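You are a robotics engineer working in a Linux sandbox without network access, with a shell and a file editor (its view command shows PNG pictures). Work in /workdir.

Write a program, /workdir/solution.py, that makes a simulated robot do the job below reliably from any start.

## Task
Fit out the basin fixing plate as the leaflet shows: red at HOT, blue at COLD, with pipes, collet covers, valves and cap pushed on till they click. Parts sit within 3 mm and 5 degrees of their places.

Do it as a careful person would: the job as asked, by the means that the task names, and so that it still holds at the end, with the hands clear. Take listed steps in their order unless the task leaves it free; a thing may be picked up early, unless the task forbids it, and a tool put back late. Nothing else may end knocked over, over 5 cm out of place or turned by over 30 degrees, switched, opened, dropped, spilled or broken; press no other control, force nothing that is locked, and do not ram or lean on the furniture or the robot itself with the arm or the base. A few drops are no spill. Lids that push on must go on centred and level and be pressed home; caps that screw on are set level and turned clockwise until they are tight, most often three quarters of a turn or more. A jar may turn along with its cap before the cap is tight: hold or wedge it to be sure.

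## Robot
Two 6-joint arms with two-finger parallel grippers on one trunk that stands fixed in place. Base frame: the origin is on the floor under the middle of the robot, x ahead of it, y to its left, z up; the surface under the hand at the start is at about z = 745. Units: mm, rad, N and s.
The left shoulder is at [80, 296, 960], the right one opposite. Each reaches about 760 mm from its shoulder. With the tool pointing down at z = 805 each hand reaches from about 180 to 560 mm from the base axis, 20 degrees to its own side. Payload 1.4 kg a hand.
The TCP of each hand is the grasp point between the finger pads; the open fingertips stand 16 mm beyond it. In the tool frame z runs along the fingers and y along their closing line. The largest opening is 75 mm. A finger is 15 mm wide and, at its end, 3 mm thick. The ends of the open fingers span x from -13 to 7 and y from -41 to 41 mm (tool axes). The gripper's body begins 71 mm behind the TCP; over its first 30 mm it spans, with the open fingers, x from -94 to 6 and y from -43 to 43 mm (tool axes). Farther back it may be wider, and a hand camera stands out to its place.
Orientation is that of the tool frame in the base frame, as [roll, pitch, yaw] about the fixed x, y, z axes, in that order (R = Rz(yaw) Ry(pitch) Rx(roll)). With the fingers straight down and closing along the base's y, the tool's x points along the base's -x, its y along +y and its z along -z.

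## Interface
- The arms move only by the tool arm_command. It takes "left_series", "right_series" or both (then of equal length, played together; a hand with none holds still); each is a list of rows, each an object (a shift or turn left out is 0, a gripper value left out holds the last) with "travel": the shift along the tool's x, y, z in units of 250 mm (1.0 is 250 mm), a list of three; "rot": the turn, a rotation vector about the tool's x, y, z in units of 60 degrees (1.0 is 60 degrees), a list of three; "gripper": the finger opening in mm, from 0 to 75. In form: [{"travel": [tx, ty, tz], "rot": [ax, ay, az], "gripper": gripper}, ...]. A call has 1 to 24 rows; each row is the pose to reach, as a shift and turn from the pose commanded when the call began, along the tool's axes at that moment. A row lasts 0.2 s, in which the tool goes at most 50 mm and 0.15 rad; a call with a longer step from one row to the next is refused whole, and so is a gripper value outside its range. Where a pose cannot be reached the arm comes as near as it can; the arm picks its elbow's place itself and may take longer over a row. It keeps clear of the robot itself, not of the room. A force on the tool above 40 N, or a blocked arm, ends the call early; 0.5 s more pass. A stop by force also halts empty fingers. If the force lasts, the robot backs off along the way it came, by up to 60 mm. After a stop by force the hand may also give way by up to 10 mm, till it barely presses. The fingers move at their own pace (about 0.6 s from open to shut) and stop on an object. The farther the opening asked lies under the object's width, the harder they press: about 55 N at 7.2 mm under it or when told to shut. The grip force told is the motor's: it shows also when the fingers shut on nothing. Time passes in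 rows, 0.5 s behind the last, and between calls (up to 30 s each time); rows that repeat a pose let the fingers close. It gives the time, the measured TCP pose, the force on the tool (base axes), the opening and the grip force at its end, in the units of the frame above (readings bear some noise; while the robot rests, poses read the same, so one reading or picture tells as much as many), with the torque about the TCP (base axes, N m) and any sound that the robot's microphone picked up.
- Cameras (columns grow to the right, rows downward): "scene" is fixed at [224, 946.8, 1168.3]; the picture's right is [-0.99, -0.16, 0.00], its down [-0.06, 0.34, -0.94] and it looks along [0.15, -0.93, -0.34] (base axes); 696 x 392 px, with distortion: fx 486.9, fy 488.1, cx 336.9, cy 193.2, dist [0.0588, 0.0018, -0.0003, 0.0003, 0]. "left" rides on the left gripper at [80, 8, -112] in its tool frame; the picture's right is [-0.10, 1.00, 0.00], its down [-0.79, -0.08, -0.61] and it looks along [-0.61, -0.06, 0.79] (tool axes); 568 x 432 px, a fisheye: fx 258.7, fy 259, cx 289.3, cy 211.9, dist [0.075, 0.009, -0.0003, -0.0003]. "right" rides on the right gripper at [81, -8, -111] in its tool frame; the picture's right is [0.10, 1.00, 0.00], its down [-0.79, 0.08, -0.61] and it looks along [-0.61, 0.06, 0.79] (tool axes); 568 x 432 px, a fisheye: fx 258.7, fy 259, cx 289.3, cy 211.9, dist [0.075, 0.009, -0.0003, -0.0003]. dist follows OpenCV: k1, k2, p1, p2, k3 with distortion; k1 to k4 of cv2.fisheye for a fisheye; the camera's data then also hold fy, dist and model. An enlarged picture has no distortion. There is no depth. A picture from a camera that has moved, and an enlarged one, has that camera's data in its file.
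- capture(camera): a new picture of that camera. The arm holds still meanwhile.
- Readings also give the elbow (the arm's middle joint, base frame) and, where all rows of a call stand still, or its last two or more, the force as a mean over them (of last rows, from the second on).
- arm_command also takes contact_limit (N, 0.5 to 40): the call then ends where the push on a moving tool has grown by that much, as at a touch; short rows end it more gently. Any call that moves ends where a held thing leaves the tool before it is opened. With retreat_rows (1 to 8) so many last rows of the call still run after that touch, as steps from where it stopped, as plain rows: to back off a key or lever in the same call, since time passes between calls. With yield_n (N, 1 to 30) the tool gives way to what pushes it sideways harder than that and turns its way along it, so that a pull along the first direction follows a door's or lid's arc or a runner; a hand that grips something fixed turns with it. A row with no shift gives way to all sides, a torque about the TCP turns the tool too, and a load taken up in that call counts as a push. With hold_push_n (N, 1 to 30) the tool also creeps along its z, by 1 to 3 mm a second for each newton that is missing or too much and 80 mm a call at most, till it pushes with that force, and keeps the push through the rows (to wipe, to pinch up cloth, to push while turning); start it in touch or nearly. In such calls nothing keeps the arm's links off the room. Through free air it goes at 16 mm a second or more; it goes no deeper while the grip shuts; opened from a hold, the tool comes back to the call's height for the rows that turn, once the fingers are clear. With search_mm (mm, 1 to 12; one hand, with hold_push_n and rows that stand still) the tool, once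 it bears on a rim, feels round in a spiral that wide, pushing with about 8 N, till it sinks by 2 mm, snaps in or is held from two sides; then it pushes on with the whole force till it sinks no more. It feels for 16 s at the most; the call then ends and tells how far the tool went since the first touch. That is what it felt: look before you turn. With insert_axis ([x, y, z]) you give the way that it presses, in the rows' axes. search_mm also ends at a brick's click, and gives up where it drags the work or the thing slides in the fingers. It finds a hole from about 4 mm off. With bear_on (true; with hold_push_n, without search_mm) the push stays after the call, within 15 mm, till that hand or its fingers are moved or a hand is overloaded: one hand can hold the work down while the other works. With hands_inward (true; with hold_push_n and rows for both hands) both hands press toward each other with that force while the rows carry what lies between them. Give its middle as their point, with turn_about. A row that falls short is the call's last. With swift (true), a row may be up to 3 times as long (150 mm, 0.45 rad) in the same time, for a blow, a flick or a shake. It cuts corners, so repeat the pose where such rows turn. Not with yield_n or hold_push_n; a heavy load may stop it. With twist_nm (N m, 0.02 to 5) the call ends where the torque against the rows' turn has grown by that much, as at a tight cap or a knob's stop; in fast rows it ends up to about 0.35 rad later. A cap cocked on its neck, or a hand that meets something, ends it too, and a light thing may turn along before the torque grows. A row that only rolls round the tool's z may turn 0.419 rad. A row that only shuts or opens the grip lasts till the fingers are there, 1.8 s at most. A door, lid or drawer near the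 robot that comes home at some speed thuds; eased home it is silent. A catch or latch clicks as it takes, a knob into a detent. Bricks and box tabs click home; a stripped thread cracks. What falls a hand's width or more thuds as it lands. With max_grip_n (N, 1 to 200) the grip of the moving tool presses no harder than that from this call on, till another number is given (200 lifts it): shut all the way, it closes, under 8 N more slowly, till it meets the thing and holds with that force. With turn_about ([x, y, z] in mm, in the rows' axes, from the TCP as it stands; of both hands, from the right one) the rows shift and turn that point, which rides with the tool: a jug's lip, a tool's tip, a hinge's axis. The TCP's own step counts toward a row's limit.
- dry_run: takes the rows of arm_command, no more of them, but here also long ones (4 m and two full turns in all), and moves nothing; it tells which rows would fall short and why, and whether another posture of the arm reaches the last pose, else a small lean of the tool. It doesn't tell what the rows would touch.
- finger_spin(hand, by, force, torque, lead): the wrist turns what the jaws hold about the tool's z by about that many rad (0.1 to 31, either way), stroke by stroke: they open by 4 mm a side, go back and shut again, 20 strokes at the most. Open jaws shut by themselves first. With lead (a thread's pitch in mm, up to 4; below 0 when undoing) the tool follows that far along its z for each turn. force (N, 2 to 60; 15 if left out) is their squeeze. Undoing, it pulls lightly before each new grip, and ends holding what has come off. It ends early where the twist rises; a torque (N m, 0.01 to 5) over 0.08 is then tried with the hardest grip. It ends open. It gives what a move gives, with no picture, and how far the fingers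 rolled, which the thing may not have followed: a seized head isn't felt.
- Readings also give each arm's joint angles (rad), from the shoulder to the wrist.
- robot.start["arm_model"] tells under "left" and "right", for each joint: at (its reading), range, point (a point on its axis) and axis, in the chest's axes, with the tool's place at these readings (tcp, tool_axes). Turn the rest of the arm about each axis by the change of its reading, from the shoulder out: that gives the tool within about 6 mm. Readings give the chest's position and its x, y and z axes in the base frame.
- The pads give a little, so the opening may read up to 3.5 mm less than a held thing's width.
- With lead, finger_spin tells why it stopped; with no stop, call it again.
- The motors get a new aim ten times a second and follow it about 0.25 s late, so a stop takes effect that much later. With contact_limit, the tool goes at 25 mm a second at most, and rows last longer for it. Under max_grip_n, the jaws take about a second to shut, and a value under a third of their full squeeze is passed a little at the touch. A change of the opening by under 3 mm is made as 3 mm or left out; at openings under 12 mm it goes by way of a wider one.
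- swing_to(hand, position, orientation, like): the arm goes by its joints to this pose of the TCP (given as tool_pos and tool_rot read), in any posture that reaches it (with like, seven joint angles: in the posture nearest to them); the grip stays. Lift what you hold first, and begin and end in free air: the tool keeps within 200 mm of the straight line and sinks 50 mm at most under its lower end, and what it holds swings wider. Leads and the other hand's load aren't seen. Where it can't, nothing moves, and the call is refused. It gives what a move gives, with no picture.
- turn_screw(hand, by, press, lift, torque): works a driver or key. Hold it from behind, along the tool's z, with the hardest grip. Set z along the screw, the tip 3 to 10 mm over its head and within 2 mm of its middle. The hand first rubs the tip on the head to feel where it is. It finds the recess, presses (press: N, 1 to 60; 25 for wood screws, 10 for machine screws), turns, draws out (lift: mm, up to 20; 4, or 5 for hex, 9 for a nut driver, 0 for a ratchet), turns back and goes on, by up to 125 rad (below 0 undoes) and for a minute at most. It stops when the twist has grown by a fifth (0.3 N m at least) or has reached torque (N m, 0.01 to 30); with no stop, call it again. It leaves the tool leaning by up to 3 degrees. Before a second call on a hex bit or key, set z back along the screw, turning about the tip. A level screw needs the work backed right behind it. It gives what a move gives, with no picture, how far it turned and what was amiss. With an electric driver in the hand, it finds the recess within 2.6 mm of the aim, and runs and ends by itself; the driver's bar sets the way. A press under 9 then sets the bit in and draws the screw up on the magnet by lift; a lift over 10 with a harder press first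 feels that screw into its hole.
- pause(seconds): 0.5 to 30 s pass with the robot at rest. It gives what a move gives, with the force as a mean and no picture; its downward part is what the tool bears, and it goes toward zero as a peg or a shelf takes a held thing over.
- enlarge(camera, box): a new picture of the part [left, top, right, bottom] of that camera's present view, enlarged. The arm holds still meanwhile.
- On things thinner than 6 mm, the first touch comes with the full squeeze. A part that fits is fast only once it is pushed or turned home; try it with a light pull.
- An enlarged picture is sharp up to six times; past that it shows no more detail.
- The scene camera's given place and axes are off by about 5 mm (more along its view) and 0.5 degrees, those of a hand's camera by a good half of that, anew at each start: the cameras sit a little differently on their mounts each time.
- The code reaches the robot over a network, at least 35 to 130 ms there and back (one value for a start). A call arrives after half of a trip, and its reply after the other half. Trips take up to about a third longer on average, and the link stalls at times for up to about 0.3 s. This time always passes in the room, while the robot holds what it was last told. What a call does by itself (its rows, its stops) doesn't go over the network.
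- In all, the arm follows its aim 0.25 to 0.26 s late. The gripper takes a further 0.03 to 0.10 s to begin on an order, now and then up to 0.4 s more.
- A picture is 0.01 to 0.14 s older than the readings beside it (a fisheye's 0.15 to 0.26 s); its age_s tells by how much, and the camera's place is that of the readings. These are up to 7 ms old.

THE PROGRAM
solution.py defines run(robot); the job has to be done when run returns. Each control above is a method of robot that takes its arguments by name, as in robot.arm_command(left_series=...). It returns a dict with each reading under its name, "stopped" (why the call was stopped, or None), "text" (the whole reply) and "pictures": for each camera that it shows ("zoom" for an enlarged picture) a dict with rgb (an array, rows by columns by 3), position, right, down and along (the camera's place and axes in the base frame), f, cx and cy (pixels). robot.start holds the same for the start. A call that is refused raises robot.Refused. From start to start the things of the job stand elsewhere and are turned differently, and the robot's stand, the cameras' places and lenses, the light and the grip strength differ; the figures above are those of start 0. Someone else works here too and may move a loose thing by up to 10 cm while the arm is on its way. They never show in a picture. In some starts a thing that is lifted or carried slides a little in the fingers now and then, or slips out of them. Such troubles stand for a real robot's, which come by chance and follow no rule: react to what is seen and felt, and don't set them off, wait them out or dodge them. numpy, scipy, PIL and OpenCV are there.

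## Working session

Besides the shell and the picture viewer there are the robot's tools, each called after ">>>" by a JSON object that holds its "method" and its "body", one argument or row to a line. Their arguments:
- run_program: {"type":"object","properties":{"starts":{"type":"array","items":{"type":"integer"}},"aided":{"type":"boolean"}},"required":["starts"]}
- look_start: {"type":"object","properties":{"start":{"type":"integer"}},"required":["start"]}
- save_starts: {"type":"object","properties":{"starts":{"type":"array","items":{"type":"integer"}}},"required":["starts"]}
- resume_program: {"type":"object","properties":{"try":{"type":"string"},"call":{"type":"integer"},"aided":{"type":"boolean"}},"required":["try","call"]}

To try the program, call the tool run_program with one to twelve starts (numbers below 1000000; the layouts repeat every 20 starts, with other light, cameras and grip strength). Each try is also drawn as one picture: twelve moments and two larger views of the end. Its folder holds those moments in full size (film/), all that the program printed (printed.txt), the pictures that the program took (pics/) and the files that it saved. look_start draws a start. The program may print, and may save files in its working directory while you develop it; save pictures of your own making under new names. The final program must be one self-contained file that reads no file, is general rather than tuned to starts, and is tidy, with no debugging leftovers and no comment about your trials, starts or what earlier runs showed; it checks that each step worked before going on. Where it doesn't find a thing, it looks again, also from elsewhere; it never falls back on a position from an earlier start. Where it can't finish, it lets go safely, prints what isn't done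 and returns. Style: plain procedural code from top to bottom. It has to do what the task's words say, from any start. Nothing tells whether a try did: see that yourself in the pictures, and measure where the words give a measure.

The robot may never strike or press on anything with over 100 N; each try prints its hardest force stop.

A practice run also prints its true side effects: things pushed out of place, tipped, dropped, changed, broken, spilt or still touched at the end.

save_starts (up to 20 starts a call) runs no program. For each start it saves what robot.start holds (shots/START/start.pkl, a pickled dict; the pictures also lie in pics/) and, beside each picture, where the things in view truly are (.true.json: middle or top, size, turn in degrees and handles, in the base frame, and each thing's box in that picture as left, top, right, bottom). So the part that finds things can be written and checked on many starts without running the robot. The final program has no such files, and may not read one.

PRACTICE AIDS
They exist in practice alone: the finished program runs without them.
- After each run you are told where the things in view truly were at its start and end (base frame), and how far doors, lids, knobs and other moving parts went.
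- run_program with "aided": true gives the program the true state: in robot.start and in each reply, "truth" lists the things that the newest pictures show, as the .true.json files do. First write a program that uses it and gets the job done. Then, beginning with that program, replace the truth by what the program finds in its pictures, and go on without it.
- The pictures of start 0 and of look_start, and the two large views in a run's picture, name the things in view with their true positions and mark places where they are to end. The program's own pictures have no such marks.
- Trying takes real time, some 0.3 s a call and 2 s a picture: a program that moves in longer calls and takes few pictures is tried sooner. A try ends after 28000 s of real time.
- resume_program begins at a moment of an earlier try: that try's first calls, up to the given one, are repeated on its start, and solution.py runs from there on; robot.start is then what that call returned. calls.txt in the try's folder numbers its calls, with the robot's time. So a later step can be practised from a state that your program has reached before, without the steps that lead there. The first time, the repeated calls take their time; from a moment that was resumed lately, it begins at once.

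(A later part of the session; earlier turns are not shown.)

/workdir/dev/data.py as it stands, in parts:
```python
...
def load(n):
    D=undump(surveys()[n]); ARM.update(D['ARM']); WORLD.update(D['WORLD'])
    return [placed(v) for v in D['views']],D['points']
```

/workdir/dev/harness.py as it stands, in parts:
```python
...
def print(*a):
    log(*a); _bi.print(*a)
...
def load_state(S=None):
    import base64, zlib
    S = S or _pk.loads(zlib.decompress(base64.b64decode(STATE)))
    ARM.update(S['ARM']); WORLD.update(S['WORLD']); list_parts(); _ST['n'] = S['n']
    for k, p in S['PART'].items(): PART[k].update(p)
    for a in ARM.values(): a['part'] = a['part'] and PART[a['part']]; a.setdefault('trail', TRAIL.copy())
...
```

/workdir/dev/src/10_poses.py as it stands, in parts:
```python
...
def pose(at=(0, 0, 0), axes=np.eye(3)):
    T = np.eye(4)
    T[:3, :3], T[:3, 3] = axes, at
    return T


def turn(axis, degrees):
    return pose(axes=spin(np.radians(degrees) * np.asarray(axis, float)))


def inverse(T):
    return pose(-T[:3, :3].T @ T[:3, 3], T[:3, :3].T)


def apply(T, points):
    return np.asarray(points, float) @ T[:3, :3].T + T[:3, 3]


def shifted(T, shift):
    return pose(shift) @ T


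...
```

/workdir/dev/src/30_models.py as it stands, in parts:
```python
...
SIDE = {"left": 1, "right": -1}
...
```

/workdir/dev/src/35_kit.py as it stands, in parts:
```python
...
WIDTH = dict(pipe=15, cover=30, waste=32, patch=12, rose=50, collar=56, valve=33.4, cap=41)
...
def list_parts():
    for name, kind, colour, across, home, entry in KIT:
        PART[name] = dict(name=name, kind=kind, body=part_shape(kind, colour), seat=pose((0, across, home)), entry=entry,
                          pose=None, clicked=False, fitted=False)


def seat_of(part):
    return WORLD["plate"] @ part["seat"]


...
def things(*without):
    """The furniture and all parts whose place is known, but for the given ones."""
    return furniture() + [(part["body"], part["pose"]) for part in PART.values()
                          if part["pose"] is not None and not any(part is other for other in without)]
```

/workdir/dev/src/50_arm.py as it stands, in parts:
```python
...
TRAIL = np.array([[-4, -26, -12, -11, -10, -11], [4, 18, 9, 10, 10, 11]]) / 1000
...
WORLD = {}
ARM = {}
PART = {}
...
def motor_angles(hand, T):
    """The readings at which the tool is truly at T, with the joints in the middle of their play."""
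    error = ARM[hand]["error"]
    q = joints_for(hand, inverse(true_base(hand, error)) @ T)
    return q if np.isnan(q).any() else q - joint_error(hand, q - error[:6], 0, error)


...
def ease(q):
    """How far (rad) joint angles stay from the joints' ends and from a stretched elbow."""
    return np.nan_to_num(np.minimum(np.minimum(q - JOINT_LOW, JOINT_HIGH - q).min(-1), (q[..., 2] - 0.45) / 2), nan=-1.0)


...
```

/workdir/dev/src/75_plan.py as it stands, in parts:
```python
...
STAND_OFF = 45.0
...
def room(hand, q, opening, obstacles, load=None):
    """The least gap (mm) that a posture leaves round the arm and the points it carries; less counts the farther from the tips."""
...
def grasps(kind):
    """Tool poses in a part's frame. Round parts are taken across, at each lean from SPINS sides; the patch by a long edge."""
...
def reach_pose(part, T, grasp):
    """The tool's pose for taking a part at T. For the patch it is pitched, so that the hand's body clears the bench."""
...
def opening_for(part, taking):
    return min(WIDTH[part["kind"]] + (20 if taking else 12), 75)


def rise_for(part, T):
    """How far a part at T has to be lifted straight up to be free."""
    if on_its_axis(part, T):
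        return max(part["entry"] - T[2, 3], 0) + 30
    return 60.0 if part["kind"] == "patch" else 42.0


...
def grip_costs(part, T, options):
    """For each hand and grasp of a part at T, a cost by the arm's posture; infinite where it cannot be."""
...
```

```bash
cd /workdir && grep -v "variants\|spot \|found \|settle [0-9]" runs/019_start0/log.txt | cut -c1-200 | head -170
```

```text
[49 0s] plan red pipe 3.87 [('left', 23, 'seat')] spots 2
[49 0s]    travel left (0, 0) 6.51 [25.1 25.1]
[52 142s]   confirm red pipe 0.65 0.81 [-50.8 191.7   4.1   0.5  -0.3] moved [2.7 2.4]
[56 151s]   at grasp [-0.2 -0.3 -0.2] 0.19 [-4.  -0.5  0.8]
[57 152s]    gripped [-50.7 192.2   4.    0.5  -0.7] F [-5.4  1.1  1. ] lag [ -4.6  19.9 -10.   -8.1   9.8  -8.8] w 13.9
[58 155s]    lifted [-52.1 192.4  44.7   0.6  -0.7] F [ 0.3  0.4 -5.1] lag [ -3.3 -23.6 -23.3  14.4   8.   -6.1] w 13.9
[58 155s]    travel left (0, 0.3) 5.6 [21.1 25.1]
[63 163s]   anchor 0.58 [0.4 0.6 0.8]
[63 163s]   in hand [0.66, 0.66] shift [2.3 0.3 0.1] turn [-0.3 -0.5 -0.5]
[63 163s]   seat 0.63 [ 0.6  0.8  0.8 -0.   0.1] moved [-0.  -0.  -0.1]
[69 174s]   settled True [ 0.1  0.  -1.9]
[70 176s]   stroke 0 [ 0.2  0.  -2.5]
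[70 176s]    stroke [ 0.9 70.9 48.2  0.9  0.1] F [-5.   1.4  2. ] lag [-1.7 27.6  3.3 -7.4 -0.2  7.7] w 13.9
[71 178s]    press 6 [-0.3 71.4 46.3  1.1  0. ] F [ 0.5 -0.8  2.6] lag [-2.6 28.6 14.4 29.  -2.3  0.8] w 13.9
[72 180s]    press 9 [-1.  71.7 36.1  1.6 -0.2] F [-0.5  1.5  3. ] lag [-2.3 29.9 16.  59.  -1.2 -0.3] w 13.9
[73 182s]    eased [ 0.2 71.3 36.6  1.5 -0.1] F [-0.3  0.  -1. ] lag [-2.  -9.7  4.  -4.5  0.7 -0.4] w 13.9
[74 184s]    down [ 0.9 70.8 30.  -0.1  0.3] F [ 9.6 -3.1 -1.5] lag [  5.2 -30.8  16.2 -16.9  14.3  13.3] w 13.9
[75 186s]    press 10 [-0.2 71.2 29.4  0.1  0.2] F [ 2.3 -1.1  8.6] lag [ 1.2 50.9 34.7 47.3  0.6  2.2] w 13.9
[76 188s]    press 16 [-1.7 71.7 27.7  0.3  0.1] F [ 5.1 -1.1 16. ] lag [ 1.7 88.3 51.6 80.3 -0.1  3.6] w 13.9
[77 190s]    >> arm_command {} None ['heard: snap']
[77 190s]    press 22 [-3.9 72.5 26.5  0.7  0. ] F [-0.5  0.7 18.1] lag [  0.  123.   70.8 104.5  -4.6   3.6] w 13.9
[78 191s]    eased [ 0.5 71.  28.2 -0.   0.3] F [ 2.8 -1.1  2. ] lag [ 0.4 -5.1  2.6  7.5  1.1 -0.5] w 13.9
[82 195s]   anchor 0.59 [0.7 0.1 0.8]
[82 195s]   home? red pipe 0.67 [-0.2  0.2  0.5 -0.3 -0.1] twist -15.09
[82 195s] ==== red pipe True
[82 195s] plan blue pipe 4.59 [('right', 38, 'seat')] spots 2
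[82 195s]    travel left (0, 0) 7.11 [14.2 25.1]
[83 203s]    travel right (0, 0) 7.11 [25.1 25.1]
[87 210s]   confirm blue pipe 0.71 0.78 [  64.8 -189.3    3.6    0.1   -0.1] moved [1.4 4.4]
[90 216s]   at grasp [-0.9  0.3 -0.3] 0.07 [-8.2 -2.9  0.1]
[91 217s]    gripped [  64.6 -189.2    3.     0.1    0. ] F [-8.6 -3.3  0.7] lag [  2.2  26.4 -15.7  -1.9   7.4 -11.8] w 13.9
[92 220s]    lifted [  64.9 -189.    42.2    0.3    0.1] F [-0.7 -0.3 -4. ] lag [  2.8 -35.5 -14.2   7.9   6.3  -7.4] w 13.9
[92 220s]    travel right (0, 0.15) 7.11 [18.5 25.1]
[97 228s]   anchor 0.59 [-1.2 -0.1 -0. ]
[97 228s]   in hand [0.69, 0.69] shift [-0.4  0.4  0. ] turn [ 0.1 -0.6  0.1]
[97 228s]   seat 0.62 [-1.2  0.4 -0.1  0.  -0.1] moved [-0.1  0.1 -0.1]
[101 236s]   settled True [-0.   0.3 -1.6]
[102 238s]   stroke 0 [-0.5 -0.  -4.7]
[102 238s]    stroke [ -1.6 -69.7  45.1   0.8   0.3] F [-2.4 -2.4  1.7] lag [-1.7 25.7  4.3 -9.9  1.4  6.1] w 13.8
[103 240s]    press 6 [ -2.3 -70.5  42.5   1.    0.5] F [-0.6  0.1  3.1] lag [-0.7 31.9 26.5 58.3 -0.6  0. ] w 13.8
[104 241s]    eased [ -1.5 -70.   42.9   0.8   0.4] F [1.3 1.2 0.2] lag [-1.6 -3.3  1.8 -3.4  2.4 -0.6] w 13.8
[105 244s]    down [ -1.  -70.   29.3   0.    0.1] F [4.7 3.5 3. ] lag [ -1.9  -1.9  20.7 -32.1 -11.6 -10.8] w 13.8
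[106 246s]    press 10 [ -2.2 -70.9  27.8   0.3   0.3] F [ 0.7 -0.1  7.8] lag [-0.8 58.8 46.6 99.  -3.8  1.4] w 13.8
[107 248s]    press 16 [ -4.7 -73.1  25.6   0.7   0.7] F [ 0.8  1.1 14.1] lag [ -2.   99.3  68.  157.5  -8.9   1.5] w 13.8
[108 250s]    >> arm_command {} None ['heard: snap']
[108 250s]    press 22 [ -6.1 -74.1  22.7   1.    0.9] F [-3.1 -1.6 19.5] lag [ -0.3 135.2  90.9 216.2  -9.6   2.8] w 13.8
[109 252s]    eased [ -1.1 -70.8  27.9  -0.    0.2] F [-4.8 -3.9 -1. ] lag [ 0.6  3.2  2.5 10.6  3.6 -3.8] w 13.8
[113 256s]   anchor 0.6 [-0.9  0.3  0.5]
[113 256s]   home? blue pipe 0.69 [-0.  -0.   0.2 -0.3 -0.1] twist 15.1
[113 256s] ==== blue pipe True
[113 256s] plan red collet cover 6.16 [('left', 45, 'seat')] spots 32
[113 256s]    travel right (0, 0) 7.11 [15.7 25.1]
[115 267s]    travel left (0, 0.15) 7.11 [25.1 25.1]
[118 277s]   confirm red collet cover 0.71 0.9 [ -66.9 -270.2    0.2    0.    -0.3] moved [2.1 0.6]
[126 292s]   at grasp [ 0.2 -0.5 -0.4] 0.11 [-2.4  2.9  0.8]
[127 294s]    gripped [ -66.1 -272.2    1.    -0.4    0.5] F [0.7 0.8 0.3] lag [ 1.6  6.2 -3.5 -9.6 -4.8 -4.1] w 28.9
[128 297s]    lifted [ -68.  -270.6   35.4    0.     0. ] F [ 0.3 -0.1 -3.6] lag [  0.9 -33.1 -26.7  21.1  -3.8  -4.4] w 28.9
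[128 297s]    travel left (0, 0.15) 7.11 [25.1 25.1]
[132 304s]   anchor 0.55 [-0.3  1.2  1.3]
[132 304s]   in hand [0.64, 0.64] shift [-2.1  0.8 -0.6] turn [-0.1  0.5  0.1]
[132 304s]   seat 0.65 [-0.  71.4 29.6 -0.3 -0.2] moved [ 0.2 -0.4 -0.2]
[135 310s]   settled True [-0.5  0.1 -1.2]
[136 312s]   stroke 0 [-0.7  0.2 -5.6]
[136 312s]    stroke [ -1.2  71.4 119.    1.5   0.1] F [-1.4  0.2  2.4] lag [-0.6 24.2 -0.7  1.7  9.4  7.1] w 28.9
[137 317s]    down [ 0.9 71.  52.6 -0.5 -0. ] F [-0.5 -0.2  4.1] lag [  5.1  22.6  14.5 -21.5   7.4 -11.4] w 28.9
[138 319s]    press 10 [-0.7 71.3 50.9 -0.1 -0.1] F [-0.7  0.9  8.8] lag [  1.6  57.1  36.1 107.  -40.9   1.6] w 28.9
[139 321s]    press 16 [-3.  72.2 49.2  0.5 -0.4] F [ 2.   0.9 15.2] lag [  1.3  92.4  59.2 165.5 -68.7   3.1] w 28.9
[140 323s]    >> arm_command {} None ['heard: snap']
[140 323s]    press 22 [-5.8 73.6 45.6  1.  -0.6] F [ 0.9  0.9 20.1] lag [   1.3  125.2   75.7  228.7 -100.2    4.9] w 28.9
[141 325s]    eased [-0.  71.2 50.2 -0.4 -0. ] F [0.4 0.6 1.1] lag [ 0.9  1.1  4.3 13.2 -2.6 -4.9] w 28.9
[145 329s]   anchor 0.52 [-0.   0.7  1.3]
[145 329s]   home? red collet cover 0.61 [-0.3 -0.   0.1 -0.   0.3] twist 44.6
[145 329s] ==== red collet cover True
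[145 329s] plan blue collet cover 4.95 [('right', 30, 'seat')] spots 38
[145 329s]    travel left (0.3, 0) 2.3 [21.1 25.1]
[147 341s]    travel right (0, 0) 7.11 [25.1 25.1]
[150 351s]   confirm blue collet cover 0.04 0.0 [-231.5  133.5   -2.     0.1    0.1] moved [ 10.2 179.9]
[150 351s]    travel right (0, 0) 7.11 [25.1 25.1]
[152 360s]    travel left (0, 0) 7.11 [25.1 25.1]
[154 366s]    travel left (0, 0) 7.11 [25.1 25.1]
[156 370s]    travel left (0, 0) 7.11 [25.1 25.1]
[158 375s] plan blue collet cover 4.79 [('left', 30, 'seat')] spots 38
[158 375s]    travel left (0, 0.8) 5.08 [25.1 25.1]
[162 390s]   confirm blue collet cover 0.55 0.88 [-207.   213.5  -11.8    4.5   -0.2] moved [ 2.7 15. ]
[168 402s]   at grasp [ 1.  -0.8 -0. ] 0.55 [-1.6  0.7  2.4]
[169 403s]    gripped [-206.1  213.2  -12.1    0.4   -0.2] F [-1.   0.7  3.2] lag [  3.   14.3  -4.2   3.9   1.4 -11.6] w 28.3
[170 406s]    lifted [-206.9  213.3   30.     0.4   -0.2] F [-0.4  0.7 -4.2] lag [  3.8 -17.5 -15.6  11.    2.2  -6.7] w 28.3
[170 406s]    travel left (0, 0) 0.18 [25.1 25.1]
[178 421s]   anchor 0.54 [0.  0.5 0.8]
[178 421s]   in hand [0.63, 0.63] shift [0.8 0.6 1.1] turn [-0.2 -0.8  0.1]
[178 421s]   seat 0.65 [  0.3 -69.4  28.9  -0.3  -0.1] moved [ 0.2 -0.  -0.1]
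[180 425s]   settled True [ 0.3 -0.1  0.5]
[181 427s]   stroke 0 [-0.4  0.4 -8. ]
[181 427s]    stroke [ -0.5 -69.2 115.9   1.2  -0.4] F [-4.2  2.1  0.6] lag [ 1.4 22.8  5.   1.7 -2.2 -6.4] w 28.3
[182 432s]    down [  0.4 -69.8  52.   -0.2   0.1] F [0.5 0.3 4.1] lag [  5.9  28.1  17.6 -19.2  13.   13.4] w 28.3
[183 434s]    press 10 [ -0.7 -68.8  50.4   0.   -0.1] F [-0.8 -0.3 10. ] lag [ 1.9 73.9 34.8 84.5 -2.6  2. ] w 28.3
[184 436s]    press 16 [ -2.4 -67.7  48.8   0.4  -0.4] F [-0.6  0.9 15.5] lag [  1.6 113.4  57.1 127.5  -5.3   3.3] w 28.3
[185 438s]    >> arm_command {} None ['heard: snap']
[185 438s]    press 22 [ -4.5 -66.3  45.5   0.8  -0.8] F [-2.5  2.4 21.3] lag [  1.2 151.   76.2 170.7  -9.3   4.6] w 28.3
[186 440s]    eased [ -0.2 -69.2  49.5  -0.2  -0.1] F [-0.7  0.3  3.6] lag [ 2.3  9.3  4.7 14.3  5.6 -1.5] w 28.3
[190 444s]   anchor 0.54 [ 0.2 -0.2  0.7]
[190 444s]   home? blue collet cover 0.65 [-0.1 -0.2  0.2 -0.2  0.6] twist -74.9
[190 444s] ==== blue collet cover True
[190 444s] Traceback (most recent call last):
  File "solution.py", line 1816, in run
    try: dev_run(_ST['robot'])
         ~~~~~~~^^^^^^^^^^^^^^
  File "solution.py", line 1839, in dev_run
    if not part['fitted']: save_state(part['name']); advance(robot, part)
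                                                     ~~~~~~~^^^^^^^^^^^^^
  File "solution.py", line 1738, in advance
    return make_room(robot, part)
  File "solution.py", line 1718, in make_room

[190 444s] real 452 s, waiting 411 s
```

```bash
cd /workdir && cat dev/lib.py dev/p2.py dev/data.py; cat > dev/p3.py <<'E'
# planner diagnostics: python3 dev/p3.py state.pkl|N "part name"
import sys,pickle,os
exec(open('/workdir/dev/data.py').read()); os.chdir('/tmp'); exec(open('/workdir/dev/harness.py').read())
def get(a,upto=None):
    if a.endswith('.pkl'): load_state(pickle.load(open('/workdir/'+a,'rb')))
    else:
        D=pickle.load(open('/tmp/parts_%s.pkl'%a,'rb')); S=pickle.load(open('/workdir/runs/014_start0/state_red_pipe_49.pkl','rb'))
        WORLD.update(S['WORLD']); WORLD.update(D['WORLD']); list_parts()
        for h in SIDE: ARM[h]={**S['ARM'][h],**D['ARM'][h],'trail':TRAIL.copy(),'held':None}
        for k,p in D['PART'].items(): PART[k]['pose']=p['pose']
        for k,p in PART.items():
            if k==upto: break
            p.update(pose=seat_of(p),fitted=True)
def why(hand,part,T,grasp,taking,obstacles):
    at,opening=reach_pose(part,T,grasp),opening_for(part,taking); rise,sideways=rise_for(part,T),part['kind']=='patch'
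    checks = [('at',at, opening, 0.7), ('at+3',shifted(at, 3 * Z), opening, 3.5 - 2 * sideways)]+[('back%d'%b,at @ pose(-b * Z), opening, 3.5 - 2 * sideways) for b in (15, 30, STAND_OFF)]+[('up%d'%u,shifted(at, u * Z), WIDTH[part["kind"]], 3.5) for u in np.linspace(rise / 3, rise, 3)]
    names=['plate','board','bench','plinth']+['leaflet']*len(WORLD['leaflet'])+[k for k,p in PART.items() if p is not part and p['pose'] is not None]+['itself']
    for tag,place,width,wanted in checks:
        q=motor_angles(hand,place)
        if not ease(q)>.04: return tag,'ease',q.round(2)
        for nm,o in zip(names,obstacles+([(part['body'],T)] if width==opening and not sideways else [])):
            g=room(hand,q,width,[o])-wanted
            if g<0: return tag,nm,round(float(g),1)
    return 'ok',
if __name__=='__main__' and len(sys.argv)>2:
    import collections
    get(sys.argv[1],sys.argv[2]); part=PART[sys.argv[2]]; opts=grasps(part['kind']); print(part['pose'].round(2)[:3], 'robot frame',apply(inverse(WORLD['base']),apply(part['pose'],part['body']['middle'])))
    lean=np.degrees(np.arccos(-opts[:,2,2].clip(-1,1)))
    for tag,T,taking in [('start',part['pose'],True),('seat',seat_of(part),False)]+[('seat180',seat_of(part)@turn(Z,180),False)]*(part['kind']=='patch'):
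        c=grip_costs(part,T,opts); print(tag,np.isfinite(c).sum(1))
        for h,hand in enumerate(SIDE):
            C=collections.defaultdict(list)
            for g in np.flatnonzero(np.isfinite(c[h])):
                w=why(hand,part,T,opts[g],taking,things(part)); C[w[:2]].append((int(round(lean[g])) if part['kind']!='patch' else int(g),*([w[2]] if len(w)>2 and w[1]!='ease' else [])))
            for k,v in C.items(): print('  ',hand,k,len(v),sorted(set(v),key=lambda x:-x[-1])[:10])
E
python3 dev/p3.py runs/019_start0/state_waste_pipe_190.pkl "waste pipe" | cut -c1-250;  python3 dev/p3.py 21 patch | cut -c1-250
```

```text
import glob,json,pickle,sys,os
import numpy as np, cv2
np.set_printoptions(precision=2,suppress=True,linewidth=200)
for _f in sorted(glob.glob('/workdir/dev/src/*.py')): exec(compile(open(_f).read().replace('#D ',''),_f,'exec'))
def loadpic(f):
    c=json.load(open(f[:-4]+'.json'));c={k:(np.array(v) if isinstance(v,list) else v) for k,v in c.items()};c['rgb']=cv2.imread(f)[...,::-1].copy();return c
def overlay(view,things,scale=1,others=(),col=(0,255,0),im=None):
    if im is None:
        im=cv2.resize(view['rgb'][...,::-1],None,fx=scale,fy=scale,interpolation=cv2.INTER_CUBIC)
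        im=(255*(im/255.)**0.8).astype(np.uint8)
    for k,(b,T) in enumerate(things):
        i=visible_edges(view,b,T,[t for j,t in enumerate(things) if j!=k]+list(others),most=3000)
        if len(i):
            for u,v in (project(view,apply(T,b['points'][i]))+.5)*scale-.5:
                im[int(round(v)),int(round(u))]=col
    return im
def montage(ims,cols,out='/tmp/m.png',size=None):
    if size: ims=[cv2.resize(i,(size,int(size*i.shape[0]/i.shape[1])),interpolation=cv2.INTER_AREA) for i in ims]
    h=max(i.shape[0] for i in ims);w=max(i.shape[1] for i in ims);M=np.zeros(((len(ims)+cols-1)//cols*h,cols*w,3),np.uint8)
    for k,i in enumerate(ims): M[k//cols*h:k//cols*h+i.shape[0],k%cols*w:k%cols*w+i.shape[1]]=i
    cv2.imwrite(out,M)
def fat(o):
    if isinstance(o,dict):
        if 'fisheye' in o and 'rgb' in o:
            rgb=cv2.imdecode(o['rgb'],1);v=make_view(dict(rgb=rgb,f=1,cx=0,cy=0),None);return {**v,**{k:x for k,x in o.items() if k!='rgb'}}
        return {k:fat(v) for k,v in o.items()}
    if isinstance(o,(list,tuple)): return type(o)(fat(v) for v in o)
    return o
def undump(f): return fat(pickle.load(open(f,'rb')))
log=print
def dump(*a): pass
exec(open('/workdir/dev/data.py').read())
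import time
for n in [int(a) for a in sys.argv[1:]]:
    D=pickle.load(open('/tmp/parts_%d.pkl'%n,'rb')); ARM.update(D['ARM']);WORLD.update(D['WORLD']);list_parts(); [PART[k].update(pose=p['pose']) for k,p in D['PART'].items()]; print('== start',n,WORLD['base'][:3,3])
    for p in PART.values():
        for k in range(4):
            t=time.time(); r=plan(p,things(p))
            if r is None:
                print('   NONE',p['name'],show(p['pose']) if 0 else p['pose'][:3,3],p['pose'][:3,2],'%.0fs'%(time.time()-t)); break
            if time.time()-t>8: print('   slow %.0f'%(time.time()-t))
            p['pose']=r[2]
            break
        p['pose']=seat_of(p)
exec(open('/workdir/dev/lib.py').read())
import re
def truth_of(n):
    L=open('/workdir/truth_all.txt').read().split('--- start ')[1+n%20].split('\n')[1:]
    out=[]
    for l in L:
        m=re.match(r'(.*?)\s+\[(.*?)\] \[(.*?)\] (\S+) (\S+)',l)
        if m: out.append(dict(name=m[1],c=np.array(eval(m[2])),yaw=float(m[4]),tilt=float(m[5])))
    p=[t for t in out if t['name']=='hot tail pipe']; o=p[0]['c']-[-50,190,50] if p else [t for t in out if t['name']=='cold tail pipe'][0]['c']-[65,-190,50]
    for t in out: t['c']=t['c']-o
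    return [t for t in out if 'basin' not in t['name']]
def surveys():
    return {int(f.split('start')[1].split('/')[0]):f for f in sorted(glob.glob('/workdir/runs/*/survey.pkl'))}
def load(n):
    D=undump(surveys()[n]); ARM.update(D['ARM']); WORLD.update(D['WORLD'])
    return [placed(v) for v in D['views']],D['points']
[[  -0.4   -0.1    0.9   41.3]
 [  -0.9   -0.2   -0.5 -211.7]
 [   0.2   -1.     0.    14.1]] robot frame [ 613.9 -165.9  762.4]
start [ 0 33]
   right ('at', 'board') 31 [(112, -0.9), (120, -1.2), (128, -1.3), (128, -6.0), (98, -6.1), (120, -6.2), (112, -6.3), (112, -6.4), (105, -6.5), (105, -6.6)]
   right ('ok',) 2 [(128,), (120,)]
seat [117  63]
   left ('at', 'plate') 20 [(68, -0.3), (68, -1.3), (52, -2.6), (75, -3.4), (75, -3.6), (75, -4.5), (68, -4.6), (82, -4.8), (60, -5.8), (90, -6.9)]
   left ('ok',) 64 [(75,), (68,), (60,), (52,), (45,), (38,), (30,), (23,), (22,)]
   left ('at', 'blue pipe') 5 [(38, -0.5), (75, -1.7), (60, -1.8), (45, -1.8), (68, -1.8)]
   left ('at+3', 'blue pipe') 1 [(30, -1.0)]
   left ('up57', 'ease') 5 [(45,), (23,), (22,), (15,)]
   left ('back30', 'ease') 2 [(15,), (7,)]
   left ('back45', 'ease') 1 [(23,)]
   left ('up38', 'ease') 3 [(38,), (30,), (23,)]
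   left ('back15', 'red pipe') 1 [(60, -0.1)]
   left ('at', 'red pipe') 4 [(60, -2.0), (60, -2.6), (75, -2.9), (68, -3.0)]
   left ('at', 'board') 11 [(83, -0.6), (90, -10.6)]
   right ('up19', 'ease') 2 [(38,)]
   right ('ok',) 32 [(75,), (68,), (60,), (52,), (45,), (38,)]
   right ('at', 'blue pipe') 5 [(75, -1.7), (60, -1.7), (68, -1.8), (60, -2.4), (68, -8.1)]
   right ('back15', 'blue pipe') 1 [(60, -1.5)]
   right ('at', 'plate') 12 [(68, -1.3), (75, -3.0), (75, -3.6), (90, -6.3), (75, -7.2), (83, -8.9), (90, -11.8), (90, -12.1), (83, -12.6), (90, -13.7)]
   right ('at', 'board') 11 [(83, -0.6), (90, -10.1)]
[[  1.   -0.   -0.   59.8]
 [  0.    1.   -0.  290.1]
 [  0.    0.    1.   17.8]] robot frame [593.6 351.  774.2]
start [126   0]
   left ('at', 'board') 41 [(115, -3.0), (16, -3.6), (0, -3.6), (101, -3.9), (46, -4.0), (87, -4.2), (59, -4.3), (45, -4.3), (73, -4.3), (3, -4.4)]
   left ('at', 'hot rose') 48 [(83, -0.0), (35, -0.8), (81, -1.8), (65, -2.3), (97, -2.6), (74, -3.0), (79, -3.1), (56, -3.3), (92, -3.5), (95, -3.6)]
   left ('ok',) 15 [(76,), (67,), (60,), (58,), (51,), (44,), (42,), (37,), (30,), (28,)]
   left ('at', 'plate') 22 [(53, -0.1), (38, -4.6), (69, -4.7), (96, -4.8), (39, -5.3), (66, -5.8), (13, -6.7), (52, -7.7), (24, -7.9), (8, -8.6)]
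seat [28 69]
   left ('ok',) 17 [(124,), (110,), (96,), (94,), (82,), (80,), (66,), (55,), (52,), (50,)]
   left ('at+3', 'plate') 1 [(10, -0.1)]
   left ('back30', 'ease') 4 [(108,), (64,), (20,), (13,)]
   left ('at', 'plate') 4 [(26, -3.8), (40, -5.2), (68, -7.8), (54, -8.8)]
   left ('back45', 'ease') 2 [(41,), (27,)]
   right ('ok',) 55 [(125,), (123,), (121,), (120,), (119,), (118,), (117,), (116,), (114,), (109,)]
   right ('back30', 'ease') 6 [(124,), (122,), (97,), (92,), (67,), (23,)]
   right ('back45', 'ease') 4 [(111,), (106,), (76,), (37,)]
   right ('back15', 'ease') 4 [(110,), (108,), (83,), (53,)]
seat180 [28 69]
   left ('ok',) 17 [(250,), (236,), (222,), (220,), (208,), (206,), (192,), (181,), (178,), (176,)]
   left ('at+3', 'plate') 1 [(136, -0.1)]
   left ('back30', 'ease') 4 [(234,), (190,), (146,), (139,)]
   left ('at', 'plate') 4 [(152, -3.8), (166, -5.2), (194, -7.8), (180, -8.8)]
   left ('back45', 'ease') 2 [(167,), (153,)]
   right ('ok',) 55 [(251,), (249,), (247,), (246,), (245,), (244,), (243,), (242,), (240,), (235,)]
   right ('back30', 'ease') 6 [(250,), (248,), (223,), (218,), (193,), (149,)]
   right ('back45', 'ease') 4 [(237,), (232,), (202,), (163,)]
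   right ('back15', 'ease') 4 [(236,), (234,), (209,), (179,)]
```

```bash
cd /workdir && cat > dev/p4.py <<'E'
import sys; sys.argv=sys.argv[:1]
exec(open('/workdir/dev/p3.py').read())
get('21','patch'); part=PART['patch']; part['pose']=pose((60,290,16.5))
for p in PART.values():
    if not p['fitted'] and p is not part: p['pose']=None
for h in ARM: ARM[h]['error']=ARM[h]['error']*0
WORLD['leaflet']=[]
par=[(a,s,r) for a in range(-75,76,15) for s in range(-50,51,10) for r in (90,-90)]
opts=np.array([pose((-39, a, 6)) @ turn(Z, s) @ turn(Y, 90) @ turn(Z, r) for a,s,r in par])
for px,py in ((530,120),(530,20),(530,-30),(580,120),(580,-30)):
    WORLD['base']=pose((-px,-py,-757)); print('== plate',px,py)
    for r in (90,-90):
        print(' roll',r,'  rows: along -75..75; cols slant -50..50;  seat | start')
        for a in range(-75,76,15):
            row=[[],[]]
            for s in range(-50,51,10):
                g=opts[par.index((a,s,r))]
                for k,(T,tk) in enumerate(((seat_of(part),False),(part['pose'],True))):
                    w=why('left',part,T,g,tk,things(part)); row[k].append('#' if w[0]=='ok' else '.' if w[1]=='ease' else w[1][0])
            print('   %4d'%a,''.join(row[0]),'|',''.join(row[1]))
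E
python3 dev/p4.py
```

```text
== plate 530 120
 roll 90   rows: along -75..75; cols slant -50..50;  seat | start
    -75 ......ppp.. | bbbbbpppppp
    -60 .......pp.. | b#bbbbppppp
    -45 .......#p.. | .#bbbbbpppp
    -30 ........p.. | ..bbbbbpppp
    -15 ........pp. | ..bbbbbpppp
      0 ........pp. | ..bbbbbpppp
     15 .........p. | ..bbbbbbppp
     30 ........... | ..bbbbbbppp
     45 .........p. | ..bbbbbbbpp
     60 .........p. | ..bbbbbbbpp
     75 ........... | ...bbbbbbbp
 roll -90   rows: along -75..75; cols slant -50..50;  seat | start
    -75 ........... | bbbbbbbpppp
    -60 ........... | bbbbbbbpppp
    -45 ........... | bbbbbbbpppp
    -30 ........... | bbbbbbbpppp
    -15 ........... | bbbbbbbpppp
      0 ........... | bbbbbbbbppp
     15 ........... | bbbbbbbbbpb
     30 ........... | bbbbbbbbbpb
     45 ........... | bbbbbbbbbbb
     60 ........... | .bbbbbbbbbb
     75 ........... | .bbbbbbbbbb
== plate 530 20
 roll 90   rows: along -75..75; cols slant -50..50;  seat | start
    -75 ....##pp... | bbbbbpppppp
    -60 .....##p... | b#bbbbppppp
    -45 .....###p.. | b#bbbbbpppp
    -30 .....###p.. | b#bbbbbpppp
    -15 ......##p.. | b#bbbbbpppp
      0 ......##p.. | b#bbbbbpppp
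     15 .......#... | b#bbbbbbppp
     30 .......##.. | b#bbbbbbppp
     45 .......##.. | .#bbbbbbbpp
     60 .......##.. | ..bbbbbbbpp
     75 ........#.. | .bbbbbbbbbp
 roll -90   rows: along -75..75; cols slant -50..50;  seat | start
    -75 .......#... | bbbbbbbppp.
    -60 .......#... | bbbbbbbpppp
    -45 .......#... | bbbbbbbpppp
    -30 ........... | bbbbbbbpppp
    -15 ........... | bbbbbbbpppp
      0 ........... | bbbbbbbbppp
     15 ........... | bbbbbbbbbpb
     30 ........... | bbbbbbbbbpb
     45 ........... | bbbbbbbbbbb
     60 ........... | bbbbbbbbbbb
     75 ........... | bbbbbbbbbbb
== plate 530 -30
 roll 90   rows: along -75..75; cols slant -50..50;  seat | start
    -75 ...###pp... | bbbbbpppppp
    -60 ...####p... | b#bbbbppppp
    -45 ....####... | b#bbbbbpppp
    -30 ....####... | b#bbbbbpppp
    -15 .....###... | b#bbbbbpppp
      0 .....###p.. | b#bbbbbpppp
     15 .....###... | b#bbbbbbppp
     30 ......##... | b#bbbbbbppp
     45 ......##... | b#bbbbbbbpp
     60 ......##... | b#bbbbbbbpp
     75 .......#... | bbbbbbbbbbp
 roll -90   rows: along -75..75; cols slant -50..50;  seat | start
    -75 p....###... | bbbbbbbpp..
    -60 p.....##... | bbbbbbbppp.
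    -45 p.....##... | bbbbbbbppp.
    -30 .......#... | bbbbbbbppp.
    -15 .......#... | bbbbbbbppp.
      0 .......#... | bbbbbbbbppp
     15 ........... | bbbbbbbbbpb
     30 ........... | bbbbbbbbbpb
     45 ........... | bbbbbbbbbbb
     60 ........... | bbbbbbbbbbb
     75 ........... | bbbbbbbbbbb
== plate 580 120
 roll 90   rows: along -75..75; cols slant -50..50;  seat | start
    -75 ......ppp.. | bbbbbpppppp
    -60 ......#ppp. | b#bbbbppppp
    -45 .......#pp. | b#bbbbbpppp
    -30 .......#pp. | .#bbbbbpppp
    -15 .......#pp. | ..bbbbbpppp
      0 .......#pp. | ..bbbbbpppp
     15 ........#p. | ..bbbbbbppp
     30 ........##. | ..bbbbbbppp
     45 ........#pp | ..bbbbbbbpp
     60 .........pp | ..bbbbbbbpp
     75 .........pp | ..bbbbbbbbp
 roll -90   rows: along -75..75; cols slant -50..50;  seat | start
    -75 p.......#.. | bbbbbbbpppp
    -60 p.......... | bbbbbbbpppp
    -45 ........... | bbbbbbbpppp
    -30 ........... | bbbbbbbpppp
    -15 .........#. | bbbbbbbpppp
      0 ........... | bbbbbbbbppp
     15 ........... | bbbbbbbbbpb
     30 ........... | .bbbbbbbbpb
     45 ........... | .bbbbbbbbbb
     60 ........... | .bbbbbbbbbb
     75 ........... | .bbbbbbbbbb
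== plate 580 -30
 roll 90   rows: along -75..75; cols slant -50..50;  seat | start
    -75 p#####p.... | bbbbbpppppp
    -60 p.#####.... | b#bbbbppppp
    -45 p..#####... | b#bbbbbpppp
    -30 p..#####... | b#bbbbbpppp
    -15 p...####... | b#bbbbbpppp
      0 ....####p.. | b#bbbbbpppp
     15 ....#####.. | b#bbbbbbppp
     30 .....####.. | b#bbbbbbppp
     45 .....####.. | b#bbbbbbbpp
     60 ......###.. | b#bbbbbbbpp
     75 ......###.. | bbbbbbbbbbp
 roll -90   rows: along -75..75; cols slant -50..50;  seat | start
    -75 pp.#####... | bbbbbbbppp.
    -60 p...####... | bbbbbbbppp.
    -45 p....###... | bbbbbbbppp.
    -30 p....###... | bbbbbbbpppp
    -15 pp....##... | bbbbbbbpppp
      0 pp....###.. | bbbbbbbbppp
     15 pp.....##.. | bbbbbbbbbpb
     30 p......##.. | bbbbbbbbbpb
     45 p.......#.. | bbbbbbbbbbb
     60 p.......#.. | bbbbbbbbbbb
     75 p.......#.. | bbbbbbbbbbb
```

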